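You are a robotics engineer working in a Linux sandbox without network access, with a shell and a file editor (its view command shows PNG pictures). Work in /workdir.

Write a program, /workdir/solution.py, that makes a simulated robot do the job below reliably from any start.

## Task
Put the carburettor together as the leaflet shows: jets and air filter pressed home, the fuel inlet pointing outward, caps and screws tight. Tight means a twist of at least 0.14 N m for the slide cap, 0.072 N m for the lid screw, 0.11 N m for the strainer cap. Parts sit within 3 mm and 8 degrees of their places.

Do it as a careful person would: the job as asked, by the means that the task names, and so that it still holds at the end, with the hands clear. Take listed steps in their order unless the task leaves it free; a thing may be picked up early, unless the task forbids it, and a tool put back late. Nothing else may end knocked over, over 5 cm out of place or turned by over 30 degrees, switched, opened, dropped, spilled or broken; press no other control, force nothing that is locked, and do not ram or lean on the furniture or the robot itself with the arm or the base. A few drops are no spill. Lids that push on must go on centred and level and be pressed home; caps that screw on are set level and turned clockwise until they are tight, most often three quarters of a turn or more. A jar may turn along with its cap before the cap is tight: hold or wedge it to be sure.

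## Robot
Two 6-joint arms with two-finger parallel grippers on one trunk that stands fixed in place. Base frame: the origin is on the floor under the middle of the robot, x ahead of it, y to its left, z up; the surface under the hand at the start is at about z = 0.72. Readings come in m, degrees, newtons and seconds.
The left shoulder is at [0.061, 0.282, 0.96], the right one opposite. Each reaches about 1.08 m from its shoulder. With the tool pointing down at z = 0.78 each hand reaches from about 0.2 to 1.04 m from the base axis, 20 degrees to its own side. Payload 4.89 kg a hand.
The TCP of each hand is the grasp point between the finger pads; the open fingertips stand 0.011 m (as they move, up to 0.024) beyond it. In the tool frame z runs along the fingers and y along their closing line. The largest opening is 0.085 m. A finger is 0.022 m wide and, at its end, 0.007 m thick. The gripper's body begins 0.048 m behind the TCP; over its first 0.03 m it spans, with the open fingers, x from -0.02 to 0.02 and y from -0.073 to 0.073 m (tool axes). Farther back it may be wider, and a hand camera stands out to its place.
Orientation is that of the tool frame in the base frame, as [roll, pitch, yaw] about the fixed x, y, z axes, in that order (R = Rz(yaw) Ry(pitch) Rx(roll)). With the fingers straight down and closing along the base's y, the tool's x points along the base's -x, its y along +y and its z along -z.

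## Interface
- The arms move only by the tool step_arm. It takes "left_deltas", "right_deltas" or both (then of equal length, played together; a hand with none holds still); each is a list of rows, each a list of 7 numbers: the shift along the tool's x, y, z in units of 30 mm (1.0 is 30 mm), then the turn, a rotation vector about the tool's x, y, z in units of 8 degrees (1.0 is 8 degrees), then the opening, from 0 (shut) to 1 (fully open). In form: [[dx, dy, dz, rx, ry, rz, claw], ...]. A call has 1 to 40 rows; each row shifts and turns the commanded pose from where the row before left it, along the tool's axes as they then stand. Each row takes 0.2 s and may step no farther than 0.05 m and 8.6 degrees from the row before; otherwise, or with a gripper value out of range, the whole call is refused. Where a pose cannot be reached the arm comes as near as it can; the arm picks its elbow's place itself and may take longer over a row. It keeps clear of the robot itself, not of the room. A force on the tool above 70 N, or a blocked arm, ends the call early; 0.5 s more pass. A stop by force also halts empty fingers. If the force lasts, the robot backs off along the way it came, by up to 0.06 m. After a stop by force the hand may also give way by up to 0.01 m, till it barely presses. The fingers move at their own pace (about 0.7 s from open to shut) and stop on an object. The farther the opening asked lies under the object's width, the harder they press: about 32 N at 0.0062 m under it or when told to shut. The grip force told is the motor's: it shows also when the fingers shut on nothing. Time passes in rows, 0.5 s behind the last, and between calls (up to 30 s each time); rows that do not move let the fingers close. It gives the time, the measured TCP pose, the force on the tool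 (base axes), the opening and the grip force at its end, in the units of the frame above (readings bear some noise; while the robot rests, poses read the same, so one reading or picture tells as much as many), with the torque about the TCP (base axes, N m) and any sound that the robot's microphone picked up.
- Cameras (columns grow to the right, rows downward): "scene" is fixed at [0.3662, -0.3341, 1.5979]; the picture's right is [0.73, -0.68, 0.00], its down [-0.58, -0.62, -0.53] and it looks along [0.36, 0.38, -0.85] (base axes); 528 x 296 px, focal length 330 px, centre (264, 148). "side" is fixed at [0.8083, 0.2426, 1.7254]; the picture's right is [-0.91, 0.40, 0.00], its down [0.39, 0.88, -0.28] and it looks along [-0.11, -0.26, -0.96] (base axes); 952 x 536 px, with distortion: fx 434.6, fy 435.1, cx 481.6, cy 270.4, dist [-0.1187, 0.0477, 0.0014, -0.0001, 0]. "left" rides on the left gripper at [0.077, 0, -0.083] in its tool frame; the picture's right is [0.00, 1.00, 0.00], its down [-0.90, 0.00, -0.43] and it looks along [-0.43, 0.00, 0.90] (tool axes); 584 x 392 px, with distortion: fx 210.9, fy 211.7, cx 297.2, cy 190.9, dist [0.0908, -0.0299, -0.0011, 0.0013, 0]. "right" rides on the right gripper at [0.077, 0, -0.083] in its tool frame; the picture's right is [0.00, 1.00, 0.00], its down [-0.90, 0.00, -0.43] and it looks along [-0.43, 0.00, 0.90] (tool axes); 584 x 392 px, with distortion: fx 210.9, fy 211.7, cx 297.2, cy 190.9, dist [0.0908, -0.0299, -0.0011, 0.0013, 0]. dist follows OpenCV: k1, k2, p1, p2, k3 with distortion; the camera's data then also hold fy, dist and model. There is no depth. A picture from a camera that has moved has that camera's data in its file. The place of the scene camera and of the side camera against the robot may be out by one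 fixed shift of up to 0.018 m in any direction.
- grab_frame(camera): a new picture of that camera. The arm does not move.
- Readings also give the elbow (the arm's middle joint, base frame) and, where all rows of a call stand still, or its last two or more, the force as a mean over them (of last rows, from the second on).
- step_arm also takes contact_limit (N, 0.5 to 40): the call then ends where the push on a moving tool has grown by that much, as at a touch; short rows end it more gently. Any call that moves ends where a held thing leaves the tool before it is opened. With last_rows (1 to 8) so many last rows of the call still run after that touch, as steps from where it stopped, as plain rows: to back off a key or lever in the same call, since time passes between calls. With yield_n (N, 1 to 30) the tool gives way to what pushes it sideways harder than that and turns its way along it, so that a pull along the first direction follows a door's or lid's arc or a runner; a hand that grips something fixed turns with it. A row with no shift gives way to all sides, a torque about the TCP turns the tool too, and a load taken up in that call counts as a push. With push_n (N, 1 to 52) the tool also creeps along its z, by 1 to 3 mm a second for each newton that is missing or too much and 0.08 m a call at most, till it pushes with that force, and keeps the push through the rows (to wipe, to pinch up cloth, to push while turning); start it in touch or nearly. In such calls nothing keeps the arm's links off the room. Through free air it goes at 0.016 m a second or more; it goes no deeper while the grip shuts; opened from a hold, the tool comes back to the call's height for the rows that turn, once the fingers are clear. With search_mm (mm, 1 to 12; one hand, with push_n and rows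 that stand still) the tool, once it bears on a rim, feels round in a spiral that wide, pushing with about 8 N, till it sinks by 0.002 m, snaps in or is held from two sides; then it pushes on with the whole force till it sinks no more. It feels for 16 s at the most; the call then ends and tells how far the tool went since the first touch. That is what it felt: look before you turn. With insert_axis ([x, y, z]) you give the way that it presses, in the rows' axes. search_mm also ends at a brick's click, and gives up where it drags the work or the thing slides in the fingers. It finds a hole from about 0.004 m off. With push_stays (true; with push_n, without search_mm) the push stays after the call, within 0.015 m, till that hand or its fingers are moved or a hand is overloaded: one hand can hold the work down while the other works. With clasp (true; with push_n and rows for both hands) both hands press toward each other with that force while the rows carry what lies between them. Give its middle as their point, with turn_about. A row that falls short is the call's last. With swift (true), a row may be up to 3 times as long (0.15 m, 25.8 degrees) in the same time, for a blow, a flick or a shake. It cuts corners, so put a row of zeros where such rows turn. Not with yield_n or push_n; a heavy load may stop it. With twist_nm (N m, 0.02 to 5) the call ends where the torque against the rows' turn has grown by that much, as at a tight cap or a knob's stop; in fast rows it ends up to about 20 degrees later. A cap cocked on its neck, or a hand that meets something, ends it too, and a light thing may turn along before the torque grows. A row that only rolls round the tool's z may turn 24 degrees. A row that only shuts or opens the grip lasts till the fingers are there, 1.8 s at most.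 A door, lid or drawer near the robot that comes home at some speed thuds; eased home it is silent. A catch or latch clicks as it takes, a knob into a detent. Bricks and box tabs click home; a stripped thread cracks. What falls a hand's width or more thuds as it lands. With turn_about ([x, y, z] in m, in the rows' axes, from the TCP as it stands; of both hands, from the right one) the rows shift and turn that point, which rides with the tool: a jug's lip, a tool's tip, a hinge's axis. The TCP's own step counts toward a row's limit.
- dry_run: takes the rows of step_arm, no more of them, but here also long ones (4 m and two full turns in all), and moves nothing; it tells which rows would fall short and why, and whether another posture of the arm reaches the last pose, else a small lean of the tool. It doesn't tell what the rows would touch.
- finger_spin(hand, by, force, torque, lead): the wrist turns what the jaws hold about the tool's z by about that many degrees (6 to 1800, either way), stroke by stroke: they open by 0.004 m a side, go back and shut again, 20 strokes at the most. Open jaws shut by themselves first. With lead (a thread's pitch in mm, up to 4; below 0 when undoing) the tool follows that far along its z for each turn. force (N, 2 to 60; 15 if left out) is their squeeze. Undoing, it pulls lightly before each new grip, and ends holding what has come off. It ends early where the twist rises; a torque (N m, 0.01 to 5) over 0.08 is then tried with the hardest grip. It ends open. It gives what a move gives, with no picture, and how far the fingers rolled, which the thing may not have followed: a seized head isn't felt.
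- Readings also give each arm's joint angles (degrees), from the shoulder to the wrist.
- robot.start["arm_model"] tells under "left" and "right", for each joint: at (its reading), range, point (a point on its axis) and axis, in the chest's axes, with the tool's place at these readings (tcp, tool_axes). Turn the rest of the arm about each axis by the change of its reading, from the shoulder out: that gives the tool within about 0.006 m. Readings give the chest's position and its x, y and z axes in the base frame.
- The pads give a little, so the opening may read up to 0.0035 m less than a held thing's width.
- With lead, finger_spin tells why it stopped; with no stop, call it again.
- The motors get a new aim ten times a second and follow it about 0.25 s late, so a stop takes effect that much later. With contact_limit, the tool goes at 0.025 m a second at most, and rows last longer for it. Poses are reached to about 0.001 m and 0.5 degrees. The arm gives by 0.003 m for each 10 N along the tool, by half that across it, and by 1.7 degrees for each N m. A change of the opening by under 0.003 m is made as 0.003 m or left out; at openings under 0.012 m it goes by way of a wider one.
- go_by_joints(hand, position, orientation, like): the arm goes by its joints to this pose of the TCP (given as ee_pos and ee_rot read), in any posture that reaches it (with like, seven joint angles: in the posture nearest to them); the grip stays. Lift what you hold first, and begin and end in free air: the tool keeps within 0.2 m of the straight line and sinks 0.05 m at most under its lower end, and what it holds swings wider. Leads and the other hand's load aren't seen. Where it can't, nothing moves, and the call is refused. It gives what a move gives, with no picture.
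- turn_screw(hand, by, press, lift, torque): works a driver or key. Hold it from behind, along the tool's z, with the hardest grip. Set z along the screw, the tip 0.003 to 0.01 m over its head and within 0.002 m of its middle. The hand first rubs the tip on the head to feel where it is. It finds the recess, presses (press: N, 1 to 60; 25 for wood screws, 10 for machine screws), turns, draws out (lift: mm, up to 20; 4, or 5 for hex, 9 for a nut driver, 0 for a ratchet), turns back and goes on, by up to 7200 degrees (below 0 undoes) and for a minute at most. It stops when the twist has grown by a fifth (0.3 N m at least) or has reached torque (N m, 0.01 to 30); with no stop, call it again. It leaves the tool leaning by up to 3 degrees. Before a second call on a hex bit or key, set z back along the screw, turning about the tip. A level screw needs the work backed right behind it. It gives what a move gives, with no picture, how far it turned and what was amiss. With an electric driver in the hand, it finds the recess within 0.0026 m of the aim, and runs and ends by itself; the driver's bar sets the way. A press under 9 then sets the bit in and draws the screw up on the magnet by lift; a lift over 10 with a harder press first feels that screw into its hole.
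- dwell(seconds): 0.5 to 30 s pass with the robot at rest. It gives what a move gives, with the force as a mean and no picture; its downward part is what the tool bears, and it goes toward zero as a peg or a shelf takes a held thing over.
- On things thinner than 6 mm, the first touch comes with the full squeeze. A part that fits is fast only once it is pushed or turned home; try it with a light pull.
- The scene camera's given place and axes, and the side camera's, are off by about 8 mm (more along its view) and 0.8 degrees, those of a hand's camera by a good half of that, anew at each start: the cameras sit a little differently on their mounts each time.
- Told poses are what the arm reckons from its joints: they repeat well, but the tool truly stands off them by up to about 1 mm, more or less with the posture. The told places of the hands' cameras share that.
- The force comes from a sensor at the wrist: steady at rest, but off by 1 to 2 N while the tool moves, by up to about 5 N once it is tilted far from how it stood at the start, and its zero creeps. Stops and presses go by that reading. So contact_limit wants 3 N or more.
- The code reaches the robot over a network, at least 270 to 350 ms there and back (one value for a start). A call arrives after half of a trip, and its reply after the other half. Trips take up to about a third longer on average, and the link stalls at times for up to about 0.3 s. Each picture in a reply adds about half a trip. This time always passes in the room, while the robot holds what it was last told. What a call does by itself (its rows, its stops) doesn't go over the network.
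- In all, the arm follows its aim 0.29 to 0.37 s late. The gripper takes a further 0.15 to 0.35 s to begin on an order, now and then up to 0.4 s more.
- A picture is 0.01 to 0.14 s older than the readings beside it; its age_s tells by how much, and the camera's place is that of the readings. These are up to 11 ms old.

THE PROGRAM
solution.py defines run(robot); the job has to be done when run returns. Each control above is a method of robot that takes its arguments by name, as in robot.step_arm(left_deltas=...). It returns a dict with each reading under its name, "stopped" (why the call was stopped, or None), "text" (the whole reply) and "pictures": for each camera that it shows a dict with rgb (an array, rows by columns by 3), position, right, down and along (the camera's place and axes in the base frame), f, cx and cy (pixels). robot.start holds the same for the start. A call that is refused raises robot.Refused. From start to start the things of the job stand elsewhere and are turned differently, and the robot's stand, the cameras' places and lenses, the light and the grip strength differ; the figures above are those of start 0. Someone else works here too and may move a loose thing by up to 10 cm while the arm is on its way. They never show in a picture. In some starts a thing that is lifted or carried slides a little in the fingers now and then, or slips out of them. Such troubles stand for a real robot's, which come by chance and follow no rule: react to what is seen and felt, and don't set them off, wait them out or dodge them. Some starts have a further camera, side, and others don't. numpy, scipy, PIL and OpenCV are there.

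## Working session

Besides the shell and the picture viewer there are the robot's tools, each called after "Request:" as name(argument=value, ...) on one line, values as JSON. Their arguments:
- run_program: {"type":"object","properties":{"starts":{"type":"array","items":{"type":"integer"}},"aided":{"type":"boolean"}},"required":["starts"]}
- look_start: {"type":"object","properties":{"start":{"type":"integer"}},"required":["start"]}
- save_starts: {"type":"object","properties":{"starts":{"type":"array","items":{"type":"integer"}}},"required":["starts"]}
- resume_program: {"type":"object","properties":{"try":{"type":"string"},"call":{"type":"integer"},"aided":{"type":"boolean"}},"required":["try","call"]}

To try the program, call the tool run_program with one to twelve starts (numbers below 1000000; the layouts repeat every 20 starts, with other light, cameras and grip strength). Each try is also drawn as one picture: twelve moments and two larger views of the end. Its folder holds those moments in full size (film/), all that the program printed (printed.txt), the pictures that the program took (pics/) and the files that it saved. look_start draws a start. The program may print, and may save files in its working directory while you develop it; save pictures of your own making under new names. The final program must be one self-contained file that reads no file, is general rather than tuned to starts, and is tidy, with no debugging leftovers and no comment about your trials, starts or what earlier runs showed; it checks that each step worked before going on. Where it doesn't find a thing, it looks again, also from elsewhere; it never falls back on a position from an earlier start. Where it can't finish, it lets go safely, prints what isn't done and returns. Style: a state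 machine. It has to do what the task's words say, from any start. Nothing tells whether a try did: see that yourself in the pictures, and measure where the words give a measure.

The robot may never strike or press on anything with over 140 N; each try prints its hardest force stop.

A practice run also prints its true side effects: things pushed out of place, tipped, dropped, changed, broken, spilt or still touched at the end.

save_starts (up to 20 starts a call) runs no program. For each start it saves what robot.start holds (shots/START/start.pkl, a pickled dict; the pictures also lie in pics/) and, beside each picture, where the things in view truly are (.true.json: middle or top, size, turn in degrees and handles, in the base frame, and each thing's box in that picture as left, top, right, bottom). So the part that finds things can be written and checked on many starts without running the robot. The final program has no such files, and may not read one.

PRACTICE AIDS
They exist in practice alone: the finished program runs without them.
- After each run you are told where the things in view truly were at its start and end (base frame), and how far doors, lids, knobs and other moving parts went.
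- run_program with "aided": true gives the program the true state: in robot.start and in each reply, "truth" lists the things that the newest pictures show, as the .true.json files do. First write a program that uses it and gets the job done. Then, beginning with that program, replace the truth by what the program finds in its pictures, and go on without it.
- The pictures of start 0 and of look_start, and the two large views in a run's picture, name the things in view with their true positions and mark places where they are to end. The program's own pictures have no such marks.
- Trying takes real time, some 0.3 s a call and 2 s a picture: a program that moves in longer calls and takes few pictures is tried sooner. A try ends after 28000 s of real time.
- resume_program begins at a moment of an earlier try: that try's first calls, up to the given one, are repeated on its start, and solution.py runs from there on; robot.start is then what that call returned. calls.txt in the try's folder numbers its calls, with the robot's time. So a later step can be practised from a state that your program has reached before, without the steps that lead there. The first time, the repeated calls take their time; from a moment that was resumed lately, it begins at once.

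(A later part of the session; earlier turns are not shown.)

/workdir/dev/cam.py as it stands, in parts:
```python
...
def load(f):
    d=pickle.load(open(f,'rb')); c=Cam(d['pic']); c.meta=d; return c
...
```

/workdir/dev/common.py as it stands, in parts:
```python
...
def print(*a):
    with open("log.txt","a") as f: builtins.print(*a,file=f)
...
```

Request:
run_program(starts=[130,131,132,133,134,135,136,137,138,139])

```text
start 130: the program ran to its end; ended at 3034 s after 955 calls; force stops 0; side effects: none; picture: runs/048_start130/film.png
truly, at the start (base frame, m): throttle slide middle [0.759, 0.177, 0.75], turned 84.0 degrees; slide spring middle [0.776, 0.125, 0.735], turned 87.0 degrees; float middle [0.633, 0.284, 0.749], turned -115.0 degrees; lid gasket middle [0.69, 0.375, 0.745], turned -90.0 degrees; chamber lid middle [0.693, 0.52, 0.748], turned 26.0 degrees; fuel strainer middle [0.616, 0.564, 0.726], turned 176.0 degrees; slide cap middle [0.674, -0.125, 0.743], turned -117.0 degrees; main jet middle [0.672, -0.042, 0.737], turned -157.0 degrees; idle jet middle [0.744, 0.072, 0.736], turned 13.0 degrees; air filter middle [0.645, -0.199, 0.753], turned 77.0 degrees; lid screw middle [0.566, 0.352, 0.735], turned 74.0 degrees; lid screw middle [0.603, 0.491, 0.735], turned 73.0 degrees; strainer cap middle [0.571, 0.39, 0.741], turned 2.0 degrees; cross screwdriver middle [0.53, -0.085, 0.747], turned -90.0 degrees; carburettor body middle [0.64, 0.15, 0.775], turned -90.0 degrees; carburettor board middle [0.625, 0.15, 0.739], turned -90.0 degrees
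truly, at the end (base frame, m): throttle slide middle [0.641, 0.15, 0.792], turned -156.0 degrees; slide spring middle [0.641, 0.15, 0.804], turned 116.0 degrees; float middle [0.641, 0.204, 0.789], turned -28.0 degrees; lid gasket middle [0.641, 0.204, 0.807], turned -90.0 degrees; chamber lid middle [0.641, 0.208, 0.823], turned -90.0 degrees; fuel strainer middle [0.641, 0.204, 0.836], turned -82.0 degrees; slide cap middle [0.641, 0.15, 0.821], turned -73.0 degrees; main jet middle [0.655, 0.116, 0.793], turned -29.0 degrees; idle jet middle [0.627, 0.116, 0.797], turned -165.0 degrees; air filter middle [0.589, 0.15, 0.815], turned -46.0 degrees; lid screw middle [0.671, 0.204, 0.808], turned 64.0 degrees; lid screw middle [0.611, 0.204, 0.808], turned 77.0 degrees; strainer cap middle [0.641, 0.204, 0.841], turned -28.0 degrees; old engine middle [0.635, -0.606, 0.852], turned -90.0 degrees; cross screwdriver middle [0.531, -0.085, 0.747], turned -90.0 degrees; carburettor body middle [0.641, 0.15, 0.775], turned -90.0 degrees
The carburettor is together.

start 131: the program ran to its end; ended at 2909 s after 950 calls; force stops 0; side effects: none; picture: runs/048_start131/film.png
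truly, at the start (base frame, m): throttle slide middle [0.662, -0.106, 0.75], turned -2.0 degrees; slide spring middle [0.772, -0.069, 0.748], turned 168.0 degrees; float middle [0.719, 0.211, 0.749], turned -95.0 degrees; lid gasket middle [0.74, 0.275, 0.745], turned -90.0 degrees; chamber lid middle [0.728, 0.395, 0.748], turned -178.0 degrees; fuel strainer middle [0.581, 0.166, 0.742], turned -69.0 degrees; slide cap middle [0.787, -0.233, 0.743], turned -32.0 degrees; main jet middle [0.82, 0.155, 0.725], turned 23.0 degrees; idle jet middle [0.802, -0.141, 0.736], turned -2.0 degrees; air filter middle [0.68, -0.267, 0.753], turned -132.0 degrees; lid screw middle [0.619, -0.117, 0.735], turned -157.0 degrees; lid screw middle [0.677, 0.337, 0.735], turned -113.0 degrees; strainer cap middle [0.791, 0.345, 0.741], turned -34.0 degrees; cross screwdriver middle [0.58, -0.185, 0.747], turned -90.0 degrees; mudguard middle [0.853, -0.599, 0.789], turned -90.0 degrees; old engine middle [0.685, -0.706, 0.852], turned -90.0 degrees
truly, at the end (base frame, m): throttle slide middle [0.69, 0.05, 0.792], turned -167.0 degrees; slide spring middle [0.691, 0.05, 0.804], turned 37.0 degrees; float middle [0.691, 0.104, 0.789], turned 36.0 degrees; lid gasket middle [0.691, 0.104, 0.807], turned -90.0 degrees; chamber lid middle [0.691, 0.108, 0.823], turned -90.0 degrees; fuel strainer middle [0.69, 0.104, 0.836], turned 60.0 degrees; slide cap middle [0.69, 0.05, 0.821], turned 1.0 degrees; main jet middle [0.704, 0.016, 0.793], turned 13.0 degrees; idle jet middle [0.676, 0.016, 0.797], turned 167.0 degrees; air filter middle [0.638, 0.05, 0.815], turned 67.0 degrees; lid screw middle [0.72, 0.104, 0.808], turned -164.0 degrees; lid screw middle [0.66, 0.104, 0.808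], turned 64.0 degrees; strainer cap middle [0.691, 0.104, 0.841], turned -52.0 degrees; cross screwdriver middle [0.582, -0.184, 0.747], turned -89.0 degrees
The carburettor is together.

start 132: the program ran to its end; ended at 3888 s after 1186 calls; force stops 1, the hardest at 75 N; side effects: none; picture: runs/048_start132/film.png
truly, at the start (base frame, m): throttle slide middle [0.851, -0.115, 0.75], turned -144.0 degrees; slide spring middle [0.761, -0.117, 0.748], turned 70.0 degrees; float middle [0.742, 0.205, 0.749], turned -143.0 degrees; lid gasket middle [0.79, 0.275, 0.745], turned -90.0 degrees; chamber lid middle [0.77, 0.368, 0.748], turned 144.0 degrees; fuel strainer middle [0.646, 0.043, 0.742], turned 126.0 degrees; slide cap middle [0.685, -0.161, 0.743], turned -94.0 degrees; main jet middle [0.761, -0.166, 0.737], turned -51.0 degrees; idle jet middle [0.845, -0.063, 0.736], turned -79.0 degrees; air filter middle [0.727, -0.253, 0.753], turned 14.0 degrees; lid screw middle [0.873, 0.334, 0.723], turned -9.0 degrees; lid screw middle [0.686, 0.359, 0.735], turned 76.0 degrees; strainer cap middle [0.695, 0.42, 0.741], turned -128.0 degrees; cross screwdriver middle [0.63, -0.185, 0.747], turned -90.0 degrees; carburettor body middle [0.74, 0.05, 0.775], turned -90.0 degrees; carburettor board middle [0.725, 0.05, 0.739], turned -90.0 degrees
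truly, at the end (base frame, m): throttle slide middle [0.724, 0.053, 0.798], turned 90.0 degrees; slide spring middle [0.724, 0.053, 0.81], turned 172.0 degrees; float middle [0.731, 0.106, 0.794], turned -36.0 degrees; lid gasket middle [0.732, 0.106, 0.812], turned -99.0 degrees; chamber lid middle [0.733, 0.11, 0.829], turned -99.0 degrees; fuel strainer middle [0.729, 0.109, 0.85], turned -145.0 degrees; slide cap middle [0.724, 0.053, 0.827], turned -95.0 degrees; main jet middle [0.733, 0.017, 0.799], turned -131.0 degrees; idle jet middle [0.705, 0.021, 0.804], turned -174.0 degrees; air filter middle [0.727, -0.253, 0.753], turned 14.0 degrees; lid screw middle [0.762, 0.102, 0.813], turned 111.0 degrees; strainer cap middle [0.695, 0.42, 0.741], turned -128.0 degrees; cross screwdriver middle [0.633, -0.185, 0.747], turned -90.0 degrees
pick: the idle jet did not come up
pick: the near lid screw did not come up
hand_over: the left arm did not get through: stopped in row 9 (left hand): the held thing left the tool; the commanded pose is now the measured one
pick: the fingers met something over the far lid screw
pick: the strainer is no longer where it was
pick: the right arm did not get through: stopped in row 6 (right hand): the held thing left the tool; the commanded pose is now the measured one
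pick: the fingers met something over the strainer
pick: the fingers met something over the strainer
pick: the fingers met something over the strainer
locate: the right arm did not get through: stopped in row 3 (right hand): the force on the tool passed its limit at 75 N (the readings are from after the stop); the commanded pose is now the measured one
insert: the strainer does not go in
insert: the strainer does not go in
insert: the strainer does not go in
the strainer does not sit right
set_aside: the left arm did not get through: stopped in row 11 (left hand): the held thing left the tool; the commanded pose is now the measured one
the strainer does not sit right
pick: the fingers met something over the strainer
pick: the fingers met something over the strainer
Not done: strainer, strainer cap, air filter.

start 133: the program ran to its end; ended at 3087 s after 964 calls; force stops 0; side effects: none; picture: runs/048_start133/film.png
truly, at the start (base frame, m): throttle slide middle [0.797, -0.052, 0.75], turned 176.0 degrees; slide spring middle [0.664, -0.079, 0.748], turned 95.0 degrees; float middle [0.72, 0.219, 0.749], turned 17.0 degrees; lid gasket middle [0.74, 0.275, 0.745], turned -90.0 degrees; chamber lid middle [0.676, 0.43, 0.748], turned -140.0 degrees; fuel strainer middle [0.606, 0.159, 0.742], turned -81.0 degrees; slide cap middle [0.795, -0.24, 0.743], turned -90.0 degrees; main jet middle [0.805, -0.102, 0.737], turned -142.0 degrees; idle jet middle [0.783, -0.15, 0.736], turned 23.0 degrees; air filter middle [0.681, -0.295, 0.753], turned 71.0 degrees; lid screw middle [0.708, 0.345, 0.736], turned 100.0 degrees; lid screw middle [0.835, 0.349, 0.723], turned 48.0 degrees; strainer cap middle [0.779, 0.386, 0.741], turned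 -16.0 degrees; cross screwdriver middle [0.58, -0.185, 0.747], turned -90.0 degrees; carburettor body middle [0.69, 0.05, 0.775], turned -90.0 degrees; carburettor board middle [0.675, 0.05, 0.739], turned -90.0 degrees
truly, at the end (base frame, m): throttle slide middle [0.691, 0.051, 0.792], turned 38.0 degrees; slide spring middle [0.691, 0.051, 0.804], turned -151.0 degrees; float middle [0.692, 0.104, 0.789], turned 138.0 degrees; lid gasket middle [0.691, 0.104, 0.807], turned 92.0 degrees; chamber lid middle [0.691, 0.108, 0.823], turned -88.0 degrees; fuel strainer middle [0.691, 0.104, 0.836], turned 61.0 degrees; slide cap middle [0.691, 0.051, 0.821], turned 120.0 degrees; main jet middle [0.705, 0.017, 0.793], turned -62.0 degrees; idle jet middle [0.677, 0.017, 0.797], turned 145.0 degrees; air filter middle [0.639, 0.051, 0.815], turned -81.0 degrees; lid screw middle [0.721, 0.105, 0.808], turned 94.0 degrees; lid screw middle [0.661, 0.105, 0.808], turned 88.0 degrees; strainer cap middle [0.691, 0.104, 0.841], turned -76.0 degrees; cross screwdriver middle [0.584, -0.184, 0.747], turned -91.0 degrees
calibrate: the carburettor body does not show where it was expected
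set_aside: the left arm did not get through: stopped in row 20 (left hand): the held thing left the tool; the commanded pose is now the measured one
The carburettor is together.

start 134: the program ran to its end; ended at 3228 s after 987 calls; force stops 0; side effects: none; picture: runs/048_start134/film.png
truly, at the start (base frame, m): throttle slide middle [0.84, -0.007, 0.75], turned -163.0 degrees; slide spring middle [0.766, -0.091, 0.748], turned 20.0 degrees; float middle [0.842, 0.25, 0.749], turned -114.0 degrees; lid gasket middle [0.79, 0.325, 0.745], turned -90.0 degrees; chamber lid middle [0.812, 0.463, 0.748], turned 9.0 degrees; fuel strainer middle [0.755, 0.405, 0.742], turned 134.0 degrees; slide cap middle [0.873, -0.161, 0.737], turned 102.0 degrees; main jet middle [0.779, -0.048, 0.737], turned 68.0 degrees; idle jet middle [0.725, -0.057, 0.736], turned 9.0 degrees; air filter middle [0.712, -0.248, 0.753], turned -138.0 degrees; lid screw middle [0.795, 0.403, 0.735], turned 38.0 degrees; lid screw middle [0.82, 0.378, 0.735], turned -88.0 degrees; strainer cap middle [0.669, 0.281, 0.741], turned 14.0 degrees; cross screwdriver middle [0.63, -0.135, 0.747], turned -90.0 degrees; carburettor body middle [0.74, 0.1, 0.775], turned -90.0 degrees; carburettor board middle [0.725, 0.1, 0.739], turned -90.0 degrees
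truly, at the end (base frame, m): throttle slide middle [0.74, 0.1, 0.792], turned 38.0 degrees; slide spring middle [0.74, 0.1, 0.804], turned -108.0 degrees; lid gasket middle [0.74, 0.153, 0.807], turned 90.0 degrees; chamber lid middle [0.74, 0.158, 0.823], turned -90.0 degrees; fuel strainer middle [0.74, 0.154, 0.836], turned -90.0 degrees; slide cap middle [0.74, 0.1, 0.821], turned -90.0 degrees; main jet middle [0.754, 0.066, 0.793], turned -120.0 degrees; idle jet middle [0.726, 0.066, 0.797], turned 165.0 degrees; air filter middle [0.688, 0.1, 0.815], turned -101.0 degrees; lid screw middle [0.77, 0.154, 0.808], turned -146.0 degrees; lid screw middle [0.71, 0.154, 0.808], turned 102.0 degrees; strainer cap middle [0.74, 0.154, 0.841], turned -47.0 degrees; cross screwdriver middle [0.632, -0.134, 0.747], turned -91.0 degrees
align: the right arm did not get through: stopped in row 16 (left hand): the held thing left the tool; the commanded pose is now the measured one
drive: the near lid screw did not tighten: the bit has found no recess
pick: the air filter did not come up
The carburettor is together.

start 135: the program ran to its end; ended at 2936 s after 928 calls; force stops 0; side effects: none; picture: runs/048_start135/film.png
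truly, at the start (base frame, m): throttle slide middle [0.677, -0.089, 0.75], turned -69.0 degrees; slide spring middle [0.615, -0.063, 0.748], turned 50.0 degrees; float middle [0.689, 0.174, 0.749], turned 101.0 degrees; lid gasket middle [0.69, 0.275, 0.745], turned -90.0 degrees; chamber lid middle [0.7, 0.421, 0.748], turned -12.0 degrees; fuel strainer middle [0.573, 0.187, 0.742], turned -47.0 degrees; slide cap middle [0.758, -0.208, 0.743], turned -124.0 degrees; main jet middle [0.646, -0.128, 0.737], turned -100.0 degrees; idle jet middle [0.752, -0.138, 0.736], turned -29.0 degrees; air filter middle [0.65, -0.3, 0.753], turned 124.0 degrees; lid screw middle [0.53, 0.157, 0.736], turned 147.0 degrees; lid screw middle [0.773, 0.387, 0.723], turned 0.0 degrees; strainer cap middle [0.7, 0.335, 0.741], turned 82.0 degrees; mudguard middle [0.803, -0.599, 0.789], turned -90.0 degrees; leaflet middle [0.892, 0.099, 0.853], turned -89.0 degrees; carburettor body middle [0.64, 0.05, 0.775], turned -90.0 degrees
truly, at the end (base frame, m): throttle slide middle [0.641, 0.05, 0.792], turned 157.0 degrees; slide spring middle [0.641, 0.05, 0.804], turned -115.0 degrees; float middle [0.64, 0.104, 0.789], turned -139.0 degrees; lid gasket middle [0.641, 0.104, 0.807], turned 90.0 degrees; chamber lid middle [0.641, 0.108, 0.823], turned -89.0 degrees; fuel strainer middle [0.641, 0.104, 0.836], turned 66.0 degrees; slide cap middle [0.641, 0.05, 0.821], turned 60.0 degrees; main jet middle [0.655, 0.016, 0.793], turned -178.0 degrees; idle jet middle [0.627, 0.016, 0.797], turned -135.0 degrees; air filter middle [0.589, 0.05, 0.815], turned -25.0 degrees; lid screw middle [0.611, 0.104, 0.808], turned 125.0 degrees; lid screw middle [0.671, 0.104, 0.808],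 turned -45.0 degrees; strainer cap middle [0.641, 0.104, 0.841], turned 63.0 degrees; cross screwdriver middle [0.533, -0.184, 0.747], turned -91.0 degrees; old engine middle [0.635, -0.706, 0.852], turned -90.0 degrees
The carburettor is together.

start 136: the program ran to its end; ended at 2976 s after 946 calls; force stops 0; side effects: none; picture: runs/048_start136/film.png
truly, at the start (base frame, m): throttle slide middle [0.764, -0.07, 0.75], turned -17.0 degrees; slide spring middle [0.858, -0.016, 0.748], turned -3.0 degrees; float middle [0.749, 0.178, 0.749], turned 44.0 degrees; lid gasket middle [0.79, 0.275, 0.745], turned -90.0 degrees; chamber lid middle [0.817, 0.395, 0.748], turned -166.0 degrees; fuel strainer middle [0.737, 0.432, 0.742], turned 131.0 degrees; slide cap middle [0.793, -0.317, 0.743], turned -149.0 degrees; main jet middle [0.838, 0.126, 0.737], turned -20.0 degrees; idle jet middle [0.765, -0.156, 0.736], turned -62.0 degrees; air filter middle [0.699, -0.314, 0.753], turned 165.0 degrees; lid screw middle [0.656, 0.166, 0.735], turned 117.0 degrees; lid screw middle [0.671, 0.311, 0.735], turned 65.0 degrees; strainer cap middle [0.684, 0.371, 0.741], turned 137.0 degrees; carburettor body middle [0.74, 0.05, 0.775], turned -90.0 degrees; carburettor board middle [0.725, 0.05, 0.739], turned -90.0 degrees; cross screwdriver middle [0.63, -0.185, 0.747], turned -90.0 degrees
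truly, at the end (base frame, m): throttle slide middle [0.741, 0.05, 0.792], turned 166.0 degrees; slide spring middle [0.741, 0.05, 0.804], turned -147.0 degrees; float middle [0.74, 0.104, 0.789], turned 146.0 degrees; lid gasket middle [0.741, 0.105, 0.807], turned -90.0 degrees; chamber lid middle [0.741, 0.109, 0.823], turned -90.0 degrees; fuel strainer middle [0.741, 0.105, 0.836], turned -122.0 degrees; slide cap middle [0.741, 0.051, 0.821], turned 122.0 degrees; main jet middle [0.755, 0.017, 0.793], turned -178.0 degrees; idle jet middle [0.727, 0.017, 0.797], turned 166.0 degrees; air filter middle [0.689, 0.05, 0.815], turned 9.0 degrees; lid screw middle [0.71, 0.105, 0.808], turned 91.0 degrees; strainer cap middle [0.741, 0.105, 0.841], turned 118.0 degrees; cross screwdriver middle [0.631, -0.184, 0.747], turned -90.0 degrees
pick: the far lid screw did not come up
The carburettor is together.

start 137: the program ran to its end; ended at 3101 s after 987 calls; force stops 0; side effects: none; picture: runs/048_start137/film.png
truly, at the start (base frame, m): throttle slide middle [0.843, -0.142, 0.75], turned 123.0 degrees; slide spring middle [0.849, -0.081, 0.748], turned -68.0 degrees; float middle [0.772, 0.19, 0.749], turned 124.0 degrees; lid gasket middle [0.79, 0.275, 0.745], turned -90.0 degrees; chamber lid middle [0.828, 0.352, 0.748], turned 87.0 degrees; fuel strainer middle [0.784, 0.455, 0.726], turned 0.0 degrees; slide cap middle [0.788, -0.278, 0.743], turned -154.0 degrees; main jet middle [0.721, -0.065, 0.737], turned -43.0 degrees; idle jet middle [0.718, 0.167, 0.736], turned -73.0 degrees; air filter middle [0.693, -0.252, 0.753], turned -179.0 degrees; lid screw middle [0.646, 0.247, 0.735], turned 53.0 degrees; lid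 screw middle [0.817, 0.417, 0.735], turned 164.0 degrees; strainer cap middle [0.711, 0.482, 0.73], turned -165.0 degrees; carburettor body middle [0.74, 0.05, 0.775], turned -90.0 degrees; carburettor board middle [0.725, 0.05, 0.739], turned -90.0 degrees; cross screwdriver middle [0.63, -0.185, 0.747], turned -90.0 degrees
truly, at the end (base frame, m): throttle slide middle [0.741, 0.05, 0.792], turned -39.0 degrees; slide spring middle [0.741, 0.05, 0.804], turned 144.0 degrees; float middle [0.741, 0.104, 0.789], turned -112.0 degrees; lid gasket middle [0.741, 0.103, 0.807], turned -91.0 degrees; chamber lid middle [0.741, 0.108, 0.823], turned -91.0 degrees; fuel strainer middle [0.741, 0.103, 0.836], turned 116.0 degrees; slide cap middle [0.741, 0.05, 0.821], turned 66.0 degrees; main jet middle [0.755, 0.016, 0.793], turned 165.0 degrees; idle jet middle [0.727, 0.016, 0.797], turned 116.0 degrees; air filter middle [0.689, 0.05, 0.815], turned 21.0 degrees; lid screw middle [0.771, 0.104, 0.808], turned 67.0 degrees; lid screw middle [0.711, 0.104, 0.808], turned 95.0 degrees; strainer cap middle [0.741, 0.104, 0.841], turned -38.0 degrees; cross screwdriver middle [0.632, -0.183, 0.747], turned -90.0 degrees
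The carburettor is together.

start 138: the program ran to its end; ended at 3023 s after 946 calls; force stops 0; side effects: none; picture: runs/048_start138/film.png
truly, at the start (base frame, m): throttle slide middle [0.793, 0.184, 0.75], turned 162.0 degrees; slide spring middle [0.777, -0.109, 0.748], turned -177.0 degrees; float middle [0.677, 0.264, 0.749], turned -60.0 degrees; lid gasket middle [0.74, 0.325, 0.745], turned -90.0 degrees; chamber lid middle [0.725, 0.422, 0.748], turned -56.0 degrees; fuel strainer middle [0.633, 0.397, 0.742], turned -128.0 degrees; slide cap middle [0.828, -0.216, 0.731], turned -28.0 degrees; main jet middle [0.664, -0.064, 0.737], turned 62.0 degrees; idle jet middle [0.797, -0.005, 0.736], turned 75.0 degrees; air filter middle [0.721, -0.262, 0.753], turned 166.0 degrees; lid screw middle [0.765, 0.487, 0.734], turned -25.0 degrees; lid screw middle [0.644, 0.462, 0.735], turned -167.0 degrees; strainer cap middle [0.582, 0.21, 0.741], turned -9.0 degrees; cross screwdriver middle [0.58, -0.135, 0.747], turned -90.0 degrees; carburettor body middle [0.69, 0.1, 0.775], turned -90.0 degrees; carburettor board middle [0.675, 0.1, 0.739], turned -90.0 degrees
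truly, at the end (base frame, m): throttle slide middle [0.69, 0.1, 0.792], turned -83.0 degrees; slide spring middle [0.69, 0.1, 0.804], turned -1.0 degrees; float middle [0.69, 0.154, 0.789], turned 59.0 degrees; lid gasket middle [0.69, 0.154, 0.807], turned -90.0 degrees; chamber lid middle [0.69, 0.158, 0.823], turned -90.0 degrees; fuel strainer middle [0.691, 0.154, 0.836], turned 26.0 degrees; slide cap middle [0.691, 0.1, 0.821], turned 166.0 degrees; main jet middle [0.705, 0.066, 0.793], turned -118.0 degrees; idle jet middle [0.677, 0.066, 0.797], turned -165.0 degrees; air filter middle [0.639, 0.1, 0.815], turned 44.0 degrees; lid screw middle [0.66, 0.154, 0.808], turned -168.0 degrees; lid screw middle [0.72, 0.154, 0.808], turned 84.0 degrees; strainer cap middle [0.69, 0.154, 0.841], turned -52.0 degrees; cross screwdriver middle [0.58, -0.134, 0.747], turned -90.0 degrees; old engine middle [0.685, -0.656, 0.852], turned -90.0 degrees
pick: the fingers shut to 0.0 mm, not on the near lid screw
The carburettor is together.

start 139: the program ran to its end; ended at 3349 s after 1003 calls; force stops 0; side effects: none; picture: runs/048_start139/film.png
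truly, at the start (base frame, m): throttle slide middle [0.817, -0.091, 0.75], turned -123.0 degrees; slide spring middle [0.876, -0.156, 0.725], turned -85.0 degrees; float middle [0.853, -0.014, 0.749], turned 174.0 degrees; lid gasket middle [0.79, 0.275, 0.745], turned -90.0 degrees; chamber lid middle [0.88, 0.363, 0.744], turned 52.0 degrees; fuel strainer middle [0.645, -0.013, 0.742], turned -89.0 degrees; slide cap middle [0.84, -0.244, 0.743], turned 173.0 degrees; main jet middle [0.778, -0.082, 0.737], turned 21.0 degrees; idle jet middle [0.712, -0.102, 0.736], turned -6.0 degrees; air filter middle [0.731, -0.195, 0.753], turned 28.0 degrees; lid screw middle [0.635, 0.229, 0.735], turned 50.0 degrees; lid screw middle [0.635, 0.154, 0.735], turned -165.0 degrees; strainer cap middle [0.685, 0.374, 0.741], turned 88.0 degrees; cross screwdriver middle [0.63, -0.185, 0.747], turned -90.0 degrees; carburettor body middle [0.74, 0.05, 0.775], turned -90.0 degrees; carburettor board middle [0.725, 0.05, 0.739], turned -90.0 degrees
truly, at the end (base frame, m): throttle slide middle [0.74, 0.05, 0.792], turned 71.0 degrees; slide spring middle [0.74, 0.05, 0.804], turned -158.0 degrees; float middle [0.74, 0.104, 0.789], turned 4.0 degrees; lid gasket middle [0.741, 0.103, 0.807], turned -90.0 degrees; chamber lid middle [0.741, 0.107, 0.823], turned -90.0 degrees; fuel strainer middle [0.741, 0.103, 0.836], turned 138.0 degrees; slide cap middle [0.741, 0.05, 0.821], turned 34.0 degrees; main jet middle [0.754, 0.016, 0.793], turned -120.0 degrees; idle jet middle [0.726, 0.016, 0.797], turned -72.0 degrees; air filter middle [0.689, 0.05, 0.815], turned -99.0 degrees; lid screw middle [0.771, 0.104, 0.808], turned 127.0 degrees; lid screw middle [0.711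, 0.104, 0.808], turned 74.0 degrees; strainer cap middle [0.741, 0.103, 0.841], turned 33.0 degrees; cross screwdriver middle [0.631, -0.184, 0.747], turned -87.0 degrees
pick: there is no room to take the idle jet
pick: there is no room to take the idle jet
pick: there is no room to take the idle jet
pick: there is no room to take the idle jet
pick: there is no room to take the idle jet
The carburettor is together.
```

```bash
cd /workdir && cmp solution.py tmp/solution_048.py && ls runs/048_start132 runs/048_start132/film && ls runs/048_start132/pics | wc -l && tail -5 runs/048_start132/calls.txt | cut -c1-200; grep -n -i "force\|limit" runs/048_start132/calls.txt | head -5 | cut -c1-200
```

```text
runs/048_start132:
calls.txt
film
film.png
pics
printed.txt
solution.py

runs/048_start132/film:
00_0s.png
01_82s.png
02_172s.png
03_370s.png
04_577s.png
05_886s.png
06_1220s.png
07_1517s.png
08_1872s.png
09_2654s.png
10_3269s.png
11_3888s.png
442
1182 3877.2 s step_arm
1183 3879.5 s step_arm
1184 3880.8 s dwell
1185 3882.1 s dwell
1186 3887.7 s step_arm
```

View /workdir/runs/048_start132/film.png

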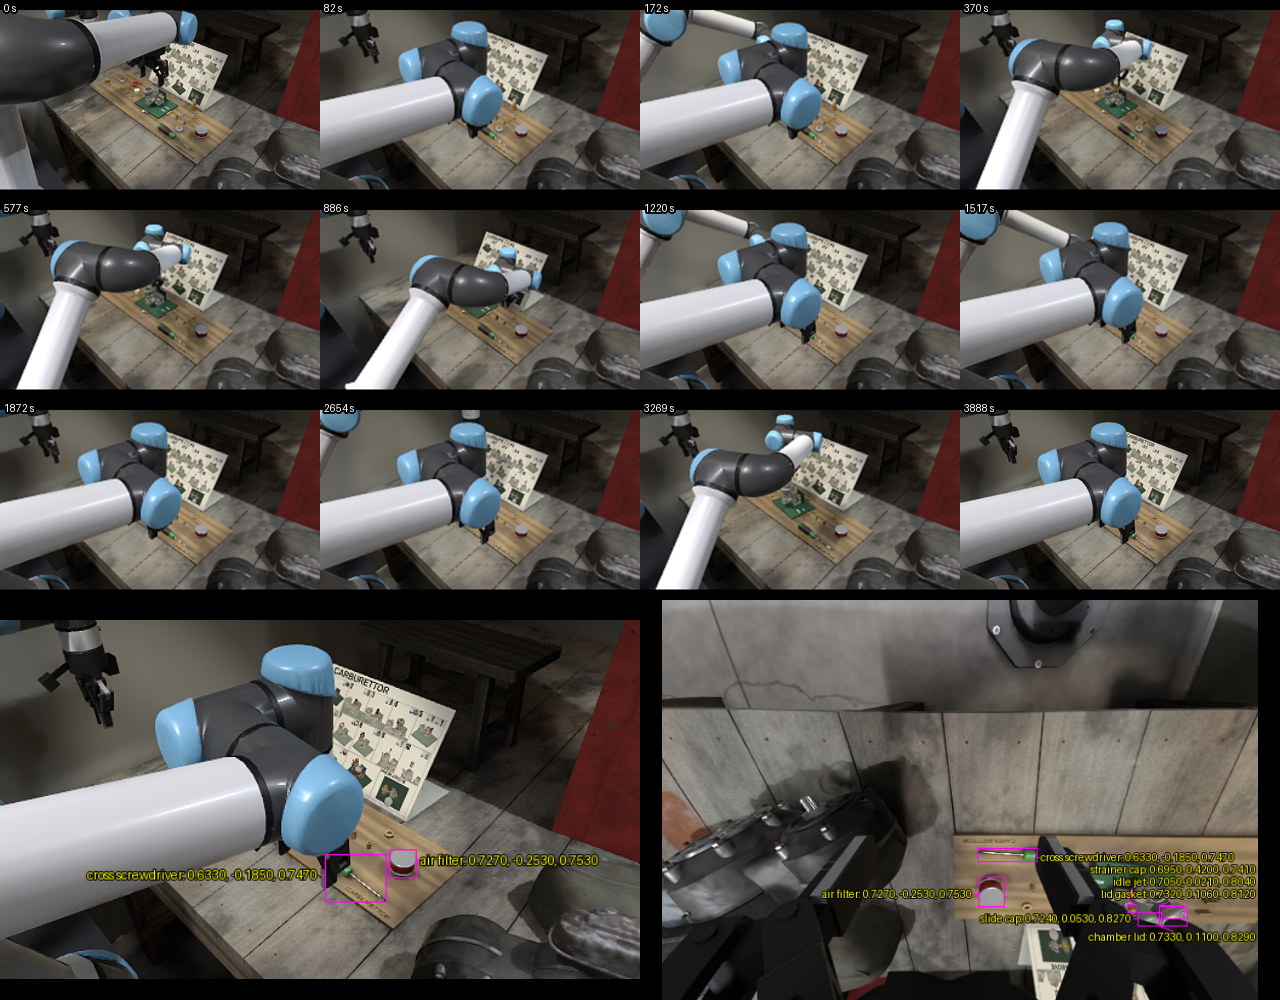

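```bash
cd /workdir && ls runs/048_start132/pics | grep png | tail -75 | tr '\n' ' '; echo; sed -n '905,1080p' runs/048_start132/calls.txt | awk '{printf "%s:%s:%s ", $1,int($2),substr($4,1,4)}'; echo; f=$(ls runs/048_start132/pics/*.json | tail -1); cat $f | head -c 900
```

```text
569_left.png 571_left.png 574_left.png 576_left.png 581_left.png 591_left.png 593_left.png 595_left.png 601_left.png 611_left.png 613_left.png 615_left.png 617_left.png 619_left.png 621_left.png 625_left.png 635_right.png 637_right.png 660_right.png 664_left.png 667_left.png 686_left.png 688_left.png 690_left.png 698_left.png 705_left.png 707_left.png 709_left.png 713_left.png 725_left.png 728_left.png 730_left.png 734_left.png 746_right.png 748_right.png 772_right.png 774_left.png 776_left.png 793_right.png 795_right.png 797_right.png 801_right.png 811_left.png 813_left.png 829_left.png 831_right.png 833_right.png 862_left.png 864_right.png 866_right.png 896_right.png 898_right.png 917_right.png 920_right.png 922_right.png 924_right.png 926_right.png 928_right.png 932_right.png 939_right.png 941_right.png 943_right.png 950_right.png 952_right.png 954_right.png 958_right.png 966_right.png 968_right.png 970_right.png 974_right.png 981_right.png 983_right.png 985_right.png 991_right.png 998_right.png 
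905:2989:step 906:2999:step 907:3000:step 908:3001:grab 909:3002:step 910:3004:step 911:3006:dwel 912:3007:dwel 913:3009:step 914:3018:step 915:3019:grab 916:3023:step 917:3023:grab 918:3027:step 919:3027:grab 920:3037:step 921:3044:step 922:3045:step 923:3047:step 924:3049:step 925:3049:grab 926:3051:step 927:3054:step 928:3055:dwel 929:3056:dwel 930:3059:step 931:3068:step 932:3068:grab 933:3078:step 934:3079:step 935:3081:step 936:3082:step 937:3084:dwel 938:3085:dwel 939:3093:step 940:3093:grab 941:3103:step 942:3104:step 943:3105:grab 944:3115:step 945:3115:grab 946:3124:step 947:3126:step 948:3128:step 949:3133:step 950:3135:step 951:3136:step 952:3137:grab 953:3140:step 954:3141:step 955:3143:step 956:3145:step 957:3147:step 958:3153:step 959:3155:step 960:3157:step 961:3158:step 962:3161:step 963:3166:step 964:3167:step 965:3168:grab 966:3171:step 967:3172:grab 968:3176:step 969:3178:step 970:3179:step 971:3181:step 972:3183:step 973:3185:step 974:3187:step 975:3188:step 976:3190:step 977:3193:step 978:3198:step 979:3202:step 980:3204:step 981:3206:step 982:3208:step 983:3209:grab 984:3220:step 985:3221:grab 986:3227:step 987:3227:grab 988:3240:step 989:3243:step 990:3244:step 991:3246:step 992:3248:step 993:3249:step 994:3250:step 995:3268:step 996:3270:step 997:3271:dwel 998:3273:dwel 999:3275:step 1000:3277:step 1001:3277:grab 1002:3291:step 1003:3292:grab 1004:3320:step 1005:3322:step 1006:3323:step 1007:3325:step 1008:3327:step 1009:3328:step 1010:3346:step 1011:3348:step 1012:3350:dwel 1013:3351:dwel 1014:3356:step 1015:3358:step 1016:3361:step 1017:3363:step 1018:3368:step 1019:3374:step 1020:3374:grab 1021:3383:step 1022:3383:grab 1023:3393:step 1024:3394:step 1025:3395:grab 1026:3399:step 1027:3408:step 1028:3411:step 1029:3411:grab 1030:3414:step 1031:3416:step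 1032:3418:step 1033:3420:step 1034:3426:step 1035:3428:step 1036:3430:step 1037:3431:step 1038:3434:step 1039:3434:grab 1040:3441:step 1041:3442:grab 1042:3449:step 1043:3449:grab 1044:3458:step 1045:3460:step 1046:3462:step 1047:3464:step 1048:3465:step 1049:3467:step 1050:3484:step 1051:3486:step 1052:3488:dwel 1053:3489:dwel 1054:3491:step 1055:3493:step 1056:3493:grab 1057:3505:step 1058:3506:step 1059:3506:grab 1060:3515:step 1061:3516:grab 1062:3526:step 1063:3528:step 1064:3529:step 1065:3531:step 1066:3532:step 1067:3534:step 1068:3552:step 1069:3554:step 1070:3556:step 1071:3559:step 1072:3561:step 1073:3563:step 1074:3564:step 1075:3566:step 1076:3567:step 1077:3570:step 1078:3572:step 1079:3574:step 1080:3576:step 
{"position": [0.6116, 0.1071, 0.8491], "right": [0.964, 0.0186, 0.265], "down": [-0.1715, -0.7183, 0.6743], "along": [0.203, -0.6955, -0.6893], "f": 210.9, "cx": 297.2, "cy": 190.9, "fy": 211.7, "dist": [0.0908, -0.0299, -0.0011, 0.0013, 0], "model": "radial", "age_s": 0.029}
```

```bash
cd /workdir && cat > tmp/v2.py <<'E'
import glob,cv2,json,numpy as np,os
fs=sorted(glob.glob('runs/048_start132/pics/*.png'),key=lambda f:int(os.path.basename(f).split('_')[0]))
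ims=[]
for f in fs:
    n=int(os.path.basename(f).split('_')[0])
    if 896<=n<=1004 and n in (898,920,922,924,926,928,932,939,941,943,950,952,958,966,968,974,981,983,991,998):
        im=cv2.imread(f); im=(255*(im/255.)**0.75).astype(np.uint8); im=cv2.resize(im[20:340,80:510],(360,268)); cv2.putText(im,os.path.basename(f)[:-4],(4,16),0,0.55,(0,255,255),1); ims.append(im)
        print(n,json.load(open(f[:-4]+'.json'))['position'])
while len(ims)%4: ims.append(ims[0]*0)
cv2.imwrite('tmp/a.png',np.vstack([np.hstack(ims[i:i+4]) for i in range(0,len(ims),4)]))
print([os.path.basename(f) for f in fs[-45:]])
E
python3 tmp/v2.py; sed -n '835,905p' runs/048_start132/calls.txt | awk '{printf "%s:%s:%s ", $1,int($2),substr($4,1,4)}'
```

```text
898 [0.603, -0.0663, 1.0546]
920 [0.5166, -0.1473, 0.9131]
922 [0.6597, -0.2574, 0.9131]
924 [0.6619, -0.0283, 0.8485]
926 [0.571, 0.0418, 0.8485]
928 [0.6617, 0.1116, 0.8485]
932 [0.7201, 0.0431, 0.8704]
939 [0.695, -0.0091, 0.8502]
941 [0.5917, -0.0093, 0.8496]
943 [0.588, 0.0888, 0.8502]
950 [0.613, 0.1067, 0.8505]
952 [0.5918, -0.0094, 0.8502]
958 [0.5663, 0.0447, 0.8701]
966 [0.6611, 0.1122, 0.8496]
968 [0.5702, 0.0422, 0.85]
974 [0.56, 0.043, 0.8704]
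981 [0.6673, 0.1104, 0.8492]
983 [0.5909, 0.093, 0.8494]
991 [0.575, 0.0075, 0.869]
998 [0.6116, 0.1071, 0.8491]
['991_right.png', '998_right.png', '1006_right.png', '1010_right.png', '1012_right.png', '1019_left.png', '1032_right.png', '1034_right.png', '1050_right.png', '1052_left.png', '1054_left.png', '1069_right.png', '1071_left.png', '1088_left.png', '1090_left.png', '1093_left.png', '1097_left.png', '1107_left.png', '1110_right.png', '1112_right.png', '1125_left.png', '1128_right.png', '1130_right.png', '1157_left.png', '1159_left.png', '1162_left.png', '1167_left.png', '1178_left.png', '1180_left.png', '1182_left.png', '1185_left.png', '1192_left.png', '1195_right.png', '1197_right.png', '1217_left.png', '1219_left.png', '1221_left.png', '1227_left.png', '1237_left.png', '1239_left.png', '1241_left.png', '1243_left.png', '1246_left.png', '1248_left.png', '1252_left.png']
835:2751:step 836:2753:step 837:2755:step 838:2758:step 839:2760:step 840:2762:step 841:2764:step 842:2766:step 843:2770:step 844:2772:step 845:2774:step 846:2777:step 847:2779:step 848:2781:step 849:2783:step 850:2785:step 851:2788:step 852:2791:step 853:2791:grab 854:2796:step 855:2796:grab 856:2803:step 857:2804:grab 858:2811:step 859:2812:grab 860:2821:step 861:2821:grab 862:2831:step 863:2831:grab 864:2835:step 865:2844:step 866:2851:step 867:2851:grab 868:2854:step 869:2855:dwel 870:2856:dwel 871:2859:step 872:2862:step 873:2864:step 874:2864:grab 875:2869:step 876:2870:grab 877:2879:step 878:2879:grab 879:2885:step 880:2887:step 881:2888:dwel 882:2889:dwel 883:2892:step 884:2898:step 885:2899:grab 886:2908:step 887:2909:grab 888:2918:step 889:2918:grab 890:2926:step 891:2935:step 892:2937:step 893:2938:grab 894:2939:step 895:2942:step 896:2943:dwel 897:2944:dwel 898:2947:step 899:2956:step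 900:2956:grab 901:2966:step 902:2966:grab 903:2976:step 904:2976:grab 905:2989:step 
```

View /workdir/tmp/a.png

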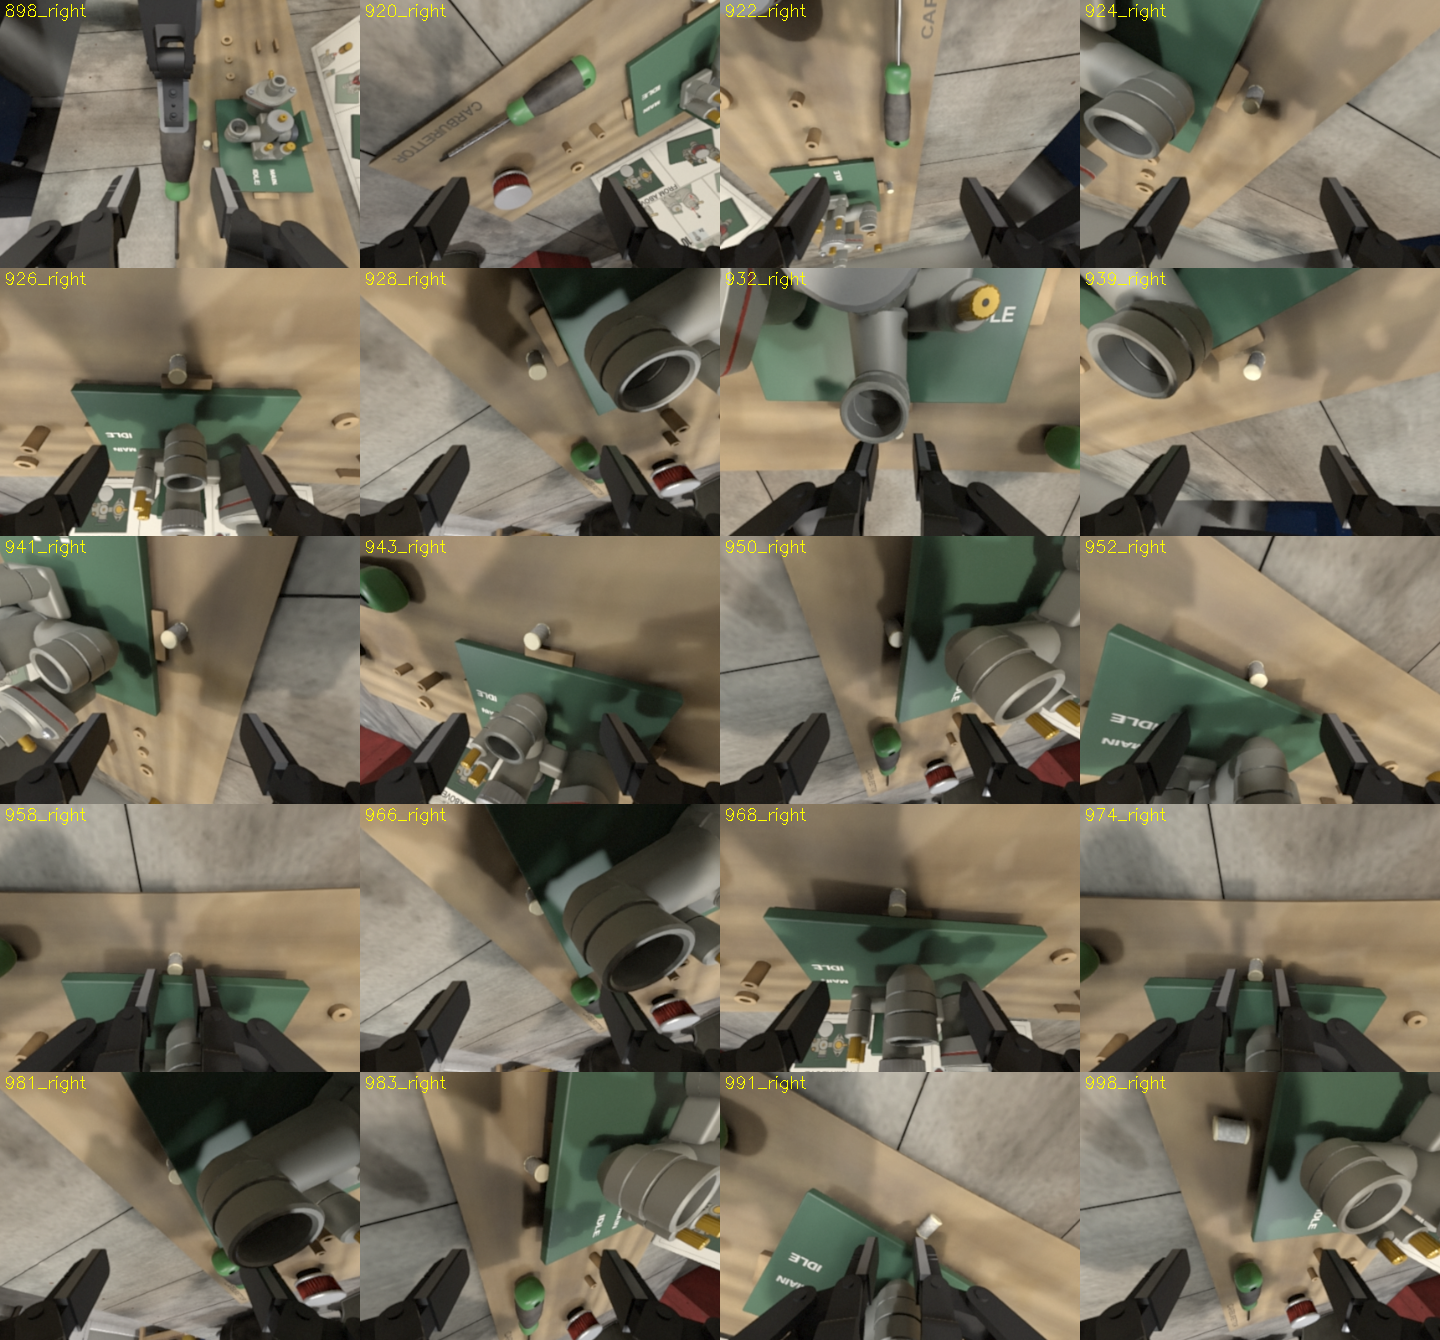

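```bash
cd /workdir; stat -c '%y %n' tmp/solution_048.py runs/048_start13*/printed.txt runs/048_start13*/film.png | cut -c12-19,36-; stat -c '%y %n' runs/047_start12*/film.png runs/047_start120/solution.py runs/047_start120/*survey_0*.pkl 2>/dev/null| cut -c12-19,36- | head -14; for s in 120 122 127; do grep -o "t=[0-9]* real=[0-9]*" runs/047_start$s/log.txt | tail -1; done; sed -n '/    def travel/,$p' src/e_arm.py; grep -n "set_opening" src/*.py
```

```text
13:44:51 tmp/solution_048.py
14:26:04 runs/048_start130/printed.txt
14:24:41 runs/048_start131/printed.txt
14:37:29 runs/048_start132/printed.txt
14:27:42 runs/048_start133/printed.txt
14:30:13 runs/048_start134/printed.txt
14:26:27 runs/048_start135/printed.txt
14:25:34 runs/048_start136/printed.txt
14:25:33 runs/048_start137/printed.txt
14:24:51 runs/048_start138/printed.txt
14:30:56 runs/048_start139/printed.txt
00:00:00 runs/048_start130/film.png
00:00:00 runs/048_start131/film.png
00:00:00 runs/048_start132/film.png
00:00:00 runs/048_start133/film.png
00:00:00 runs/048_start134/film.png
00:00:00 runs/048_start135/film.png
00:00:00 runs/048_start136/film.png
00:00:00 runs/048_start137/film.png
00:00:00 runs/048_start138/film.png
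00:00:00 runs/048_start139/film.png
00:00:00 runs/047_start120/film.png
00:00:00 runs/047_start121/film.png
00:00:00 runs/047_start122/film.png
00:00:00 runs/047_start123/film.png
00:00:00 runs/047_start124/film.png
00:00:00 runs/047_start125/film.png
00:00:00 runs/047_start126/film.png
00:00:00 runs/047_start127/film.png
00:00:00 runs/047_start128/film.png
00:00:00 runs/047_start129/film.png
12:49:56 runs/047_start120/solution.py
t=2813 real=2273
t=3655 real=2866
t=3643 real=2754
    def travel(self, goal, tolerance=0.7 * MM, approach=0.0):
        """Goes to the goal by a clear way; if it can, the last stretch runs along the fingers."""
        corners = self.plan(goal.shifted(-approach * goal.axis)) or self.plan(goal, persist=True)
        if corners is None:
            raise Trouble(f"no clear way for the {self.side} arm")
        self.follow(corners + [goal], tolerance)

    def reach_any(self, poses, tolerance):
        """Goes to an early one of the poses that has a clear way; tells whether one had."""
        poses = list(itertools.islice(poses, 12))
        for pose, persist in [(pose, False) for pose in poses] + [(pose, True) for pose in poses[:3]]:
            corners = self.plan(pose, persist)
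            if corners:
                self.follow(corners, tolerance)
                return True
        return False

    def slide(self, by, step=0.01, **options):
        """A straight move without planning, for use close to the work."""
        count = int(length(by) / step) + 1
        return self.send([self.aim.shifted(np.multiply(by, (k + 1) / count)) for k in range(count)], **options)

    def feel(self, by, force=4.0, step=0.004):
        """A slow straight move that ends at a touch; tells whether there was one."""
        return self.slide(by, step, contact_limit=force) is not None

    def search(self, force, radius=3):
        """Feels round for the hole that the held part bears beside, and pushes it in."""
        self.send([], 6, push_n=force, search_mm=radius, insert_axis=[float(v) for v in -self.aim.R[2]])
        self.aim = self.pose

    def twist(self, degrees, step=20, **options):
        """Rolls the tool clockwise as seen from the wrist."""
        count = int(abs(degrees) / step) + 1
        return self.send([self.aim * Pose(R=turn(Z, degrees * (k + 1) / count)) for k in range(count)], **options)

    def set_opening(self, width):
        width = float(np.clip(width, 0, FULL_OPENING))
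        if width != self.opening:
            self.opening = width
            self.send([], 3)

    def park(self):
        place = Pose((0.38, 0.32 * self.sign, 1.04), down(0))
        if length(self.pose.step_to(place)) > 0.03:
            self.travel(place, 0.02)

    # Looking

    def view(self, picture):
        return View(dict(picture, position=picture["position"] + self.offset), self.mount, self.wood, self.pose, self.width)

    def snap(self):
        return self.view(self.robot.grab_frame(camera=self.side)["pictures"][self.side])

    def look(self, poses, margin=0.01):
        """Takes a picture from the first of the poses that can be reached safely."""
        spare = self.checker()
        return self.snap() if self.reach_any((pose for pose in poses if spare(pose) >= margin), 0.01) else None

    def look_at(self, points, directions, skip=()):
        """Takes a close picture of the points, from an early one of the directions if the view is open."""
        target, options = points.mean(0), []
        farther = max(length(points - target).max() - 0.05, 0)
        screens = self.room.solids(skip) + [self.other.fingers, Solid(LEAFLET_SHAPE, self.room.leaflet)]
        for rank, toward in enumerate(directions):
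            hidden = np.any([screen.hides(target + 0.15 * toward, points) for screen in screens], 0).mean()
            for distance, bearing, off_axis in itertools.product((0.13, 0.15, 0.18, 0.22), range(1, 360, 30), (0, 12, 24)):
                axes = frame(-toward, heading(bearing)) @ turn(Y, off_axis)
                pose = Pose(target + (distance + farther) * toward - axes @ CAMERA, axes)
                cost = (distance / 0.02 + max(angle(pose.axis, -Z) - 20, 0) / 15 + abs(off_axis - 12) / 24
                        + abs(self.roll(pose) - self.roll(self.aim)) / 120 + rank / 3 + 6 * hidden)
                options.append((cost, pose))
        return self.look(pose for _, pose in sorted(options, key=lambda option: option[0]))
src/e_arm.py:293:    def set_opening(self, width):
src/g_skills.py:7:    hand.set_opening(FULL_OPENING)
src/g_skills.py:26:    hand.set_opening(grip.width - 2.5 * MM if part.shape is GASKET else 0.0)
src/g_skills.py:31:        hand.set_opening(grip.opening)
src/g_skills.py:42:    hand.set_opening(max(hand.grip.width, hand.width - MM) + slack)
src/g_skills.py:60:    hand.set_opening(grip.opening)
src/g_skills.py:131:    hand.set_opening(0.0)
src/g_skills.py:148:    taker.set_opening(0.05)
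src/g_skills.py:172:    taker.set_opening(grip.opening)
src/g_skills.py:248:    other.set_opening(FULL_OPENING)
src/g_skills.py:286:        hand.set_opening(opening)
src/g_skills.py:289:            hand.set_opening(FLANGE_WIDTH - 3 * MM)
src/g_skills.py:291:            hand.set_opening(opening)
src/g_skills.py:305:    hand.set_opening(0.0)
src/h_machine.py:59:            hand.set_opening(FULL_OPENING)
src/h_machine.py:89:            hand.set_opening(FULL_OPENING)
src/h_machine.py:268:            hand.set_opening(hand.grip.width + 8 * MM)
src/h_machine.py:271:            hand.set_opening(0.0)
```

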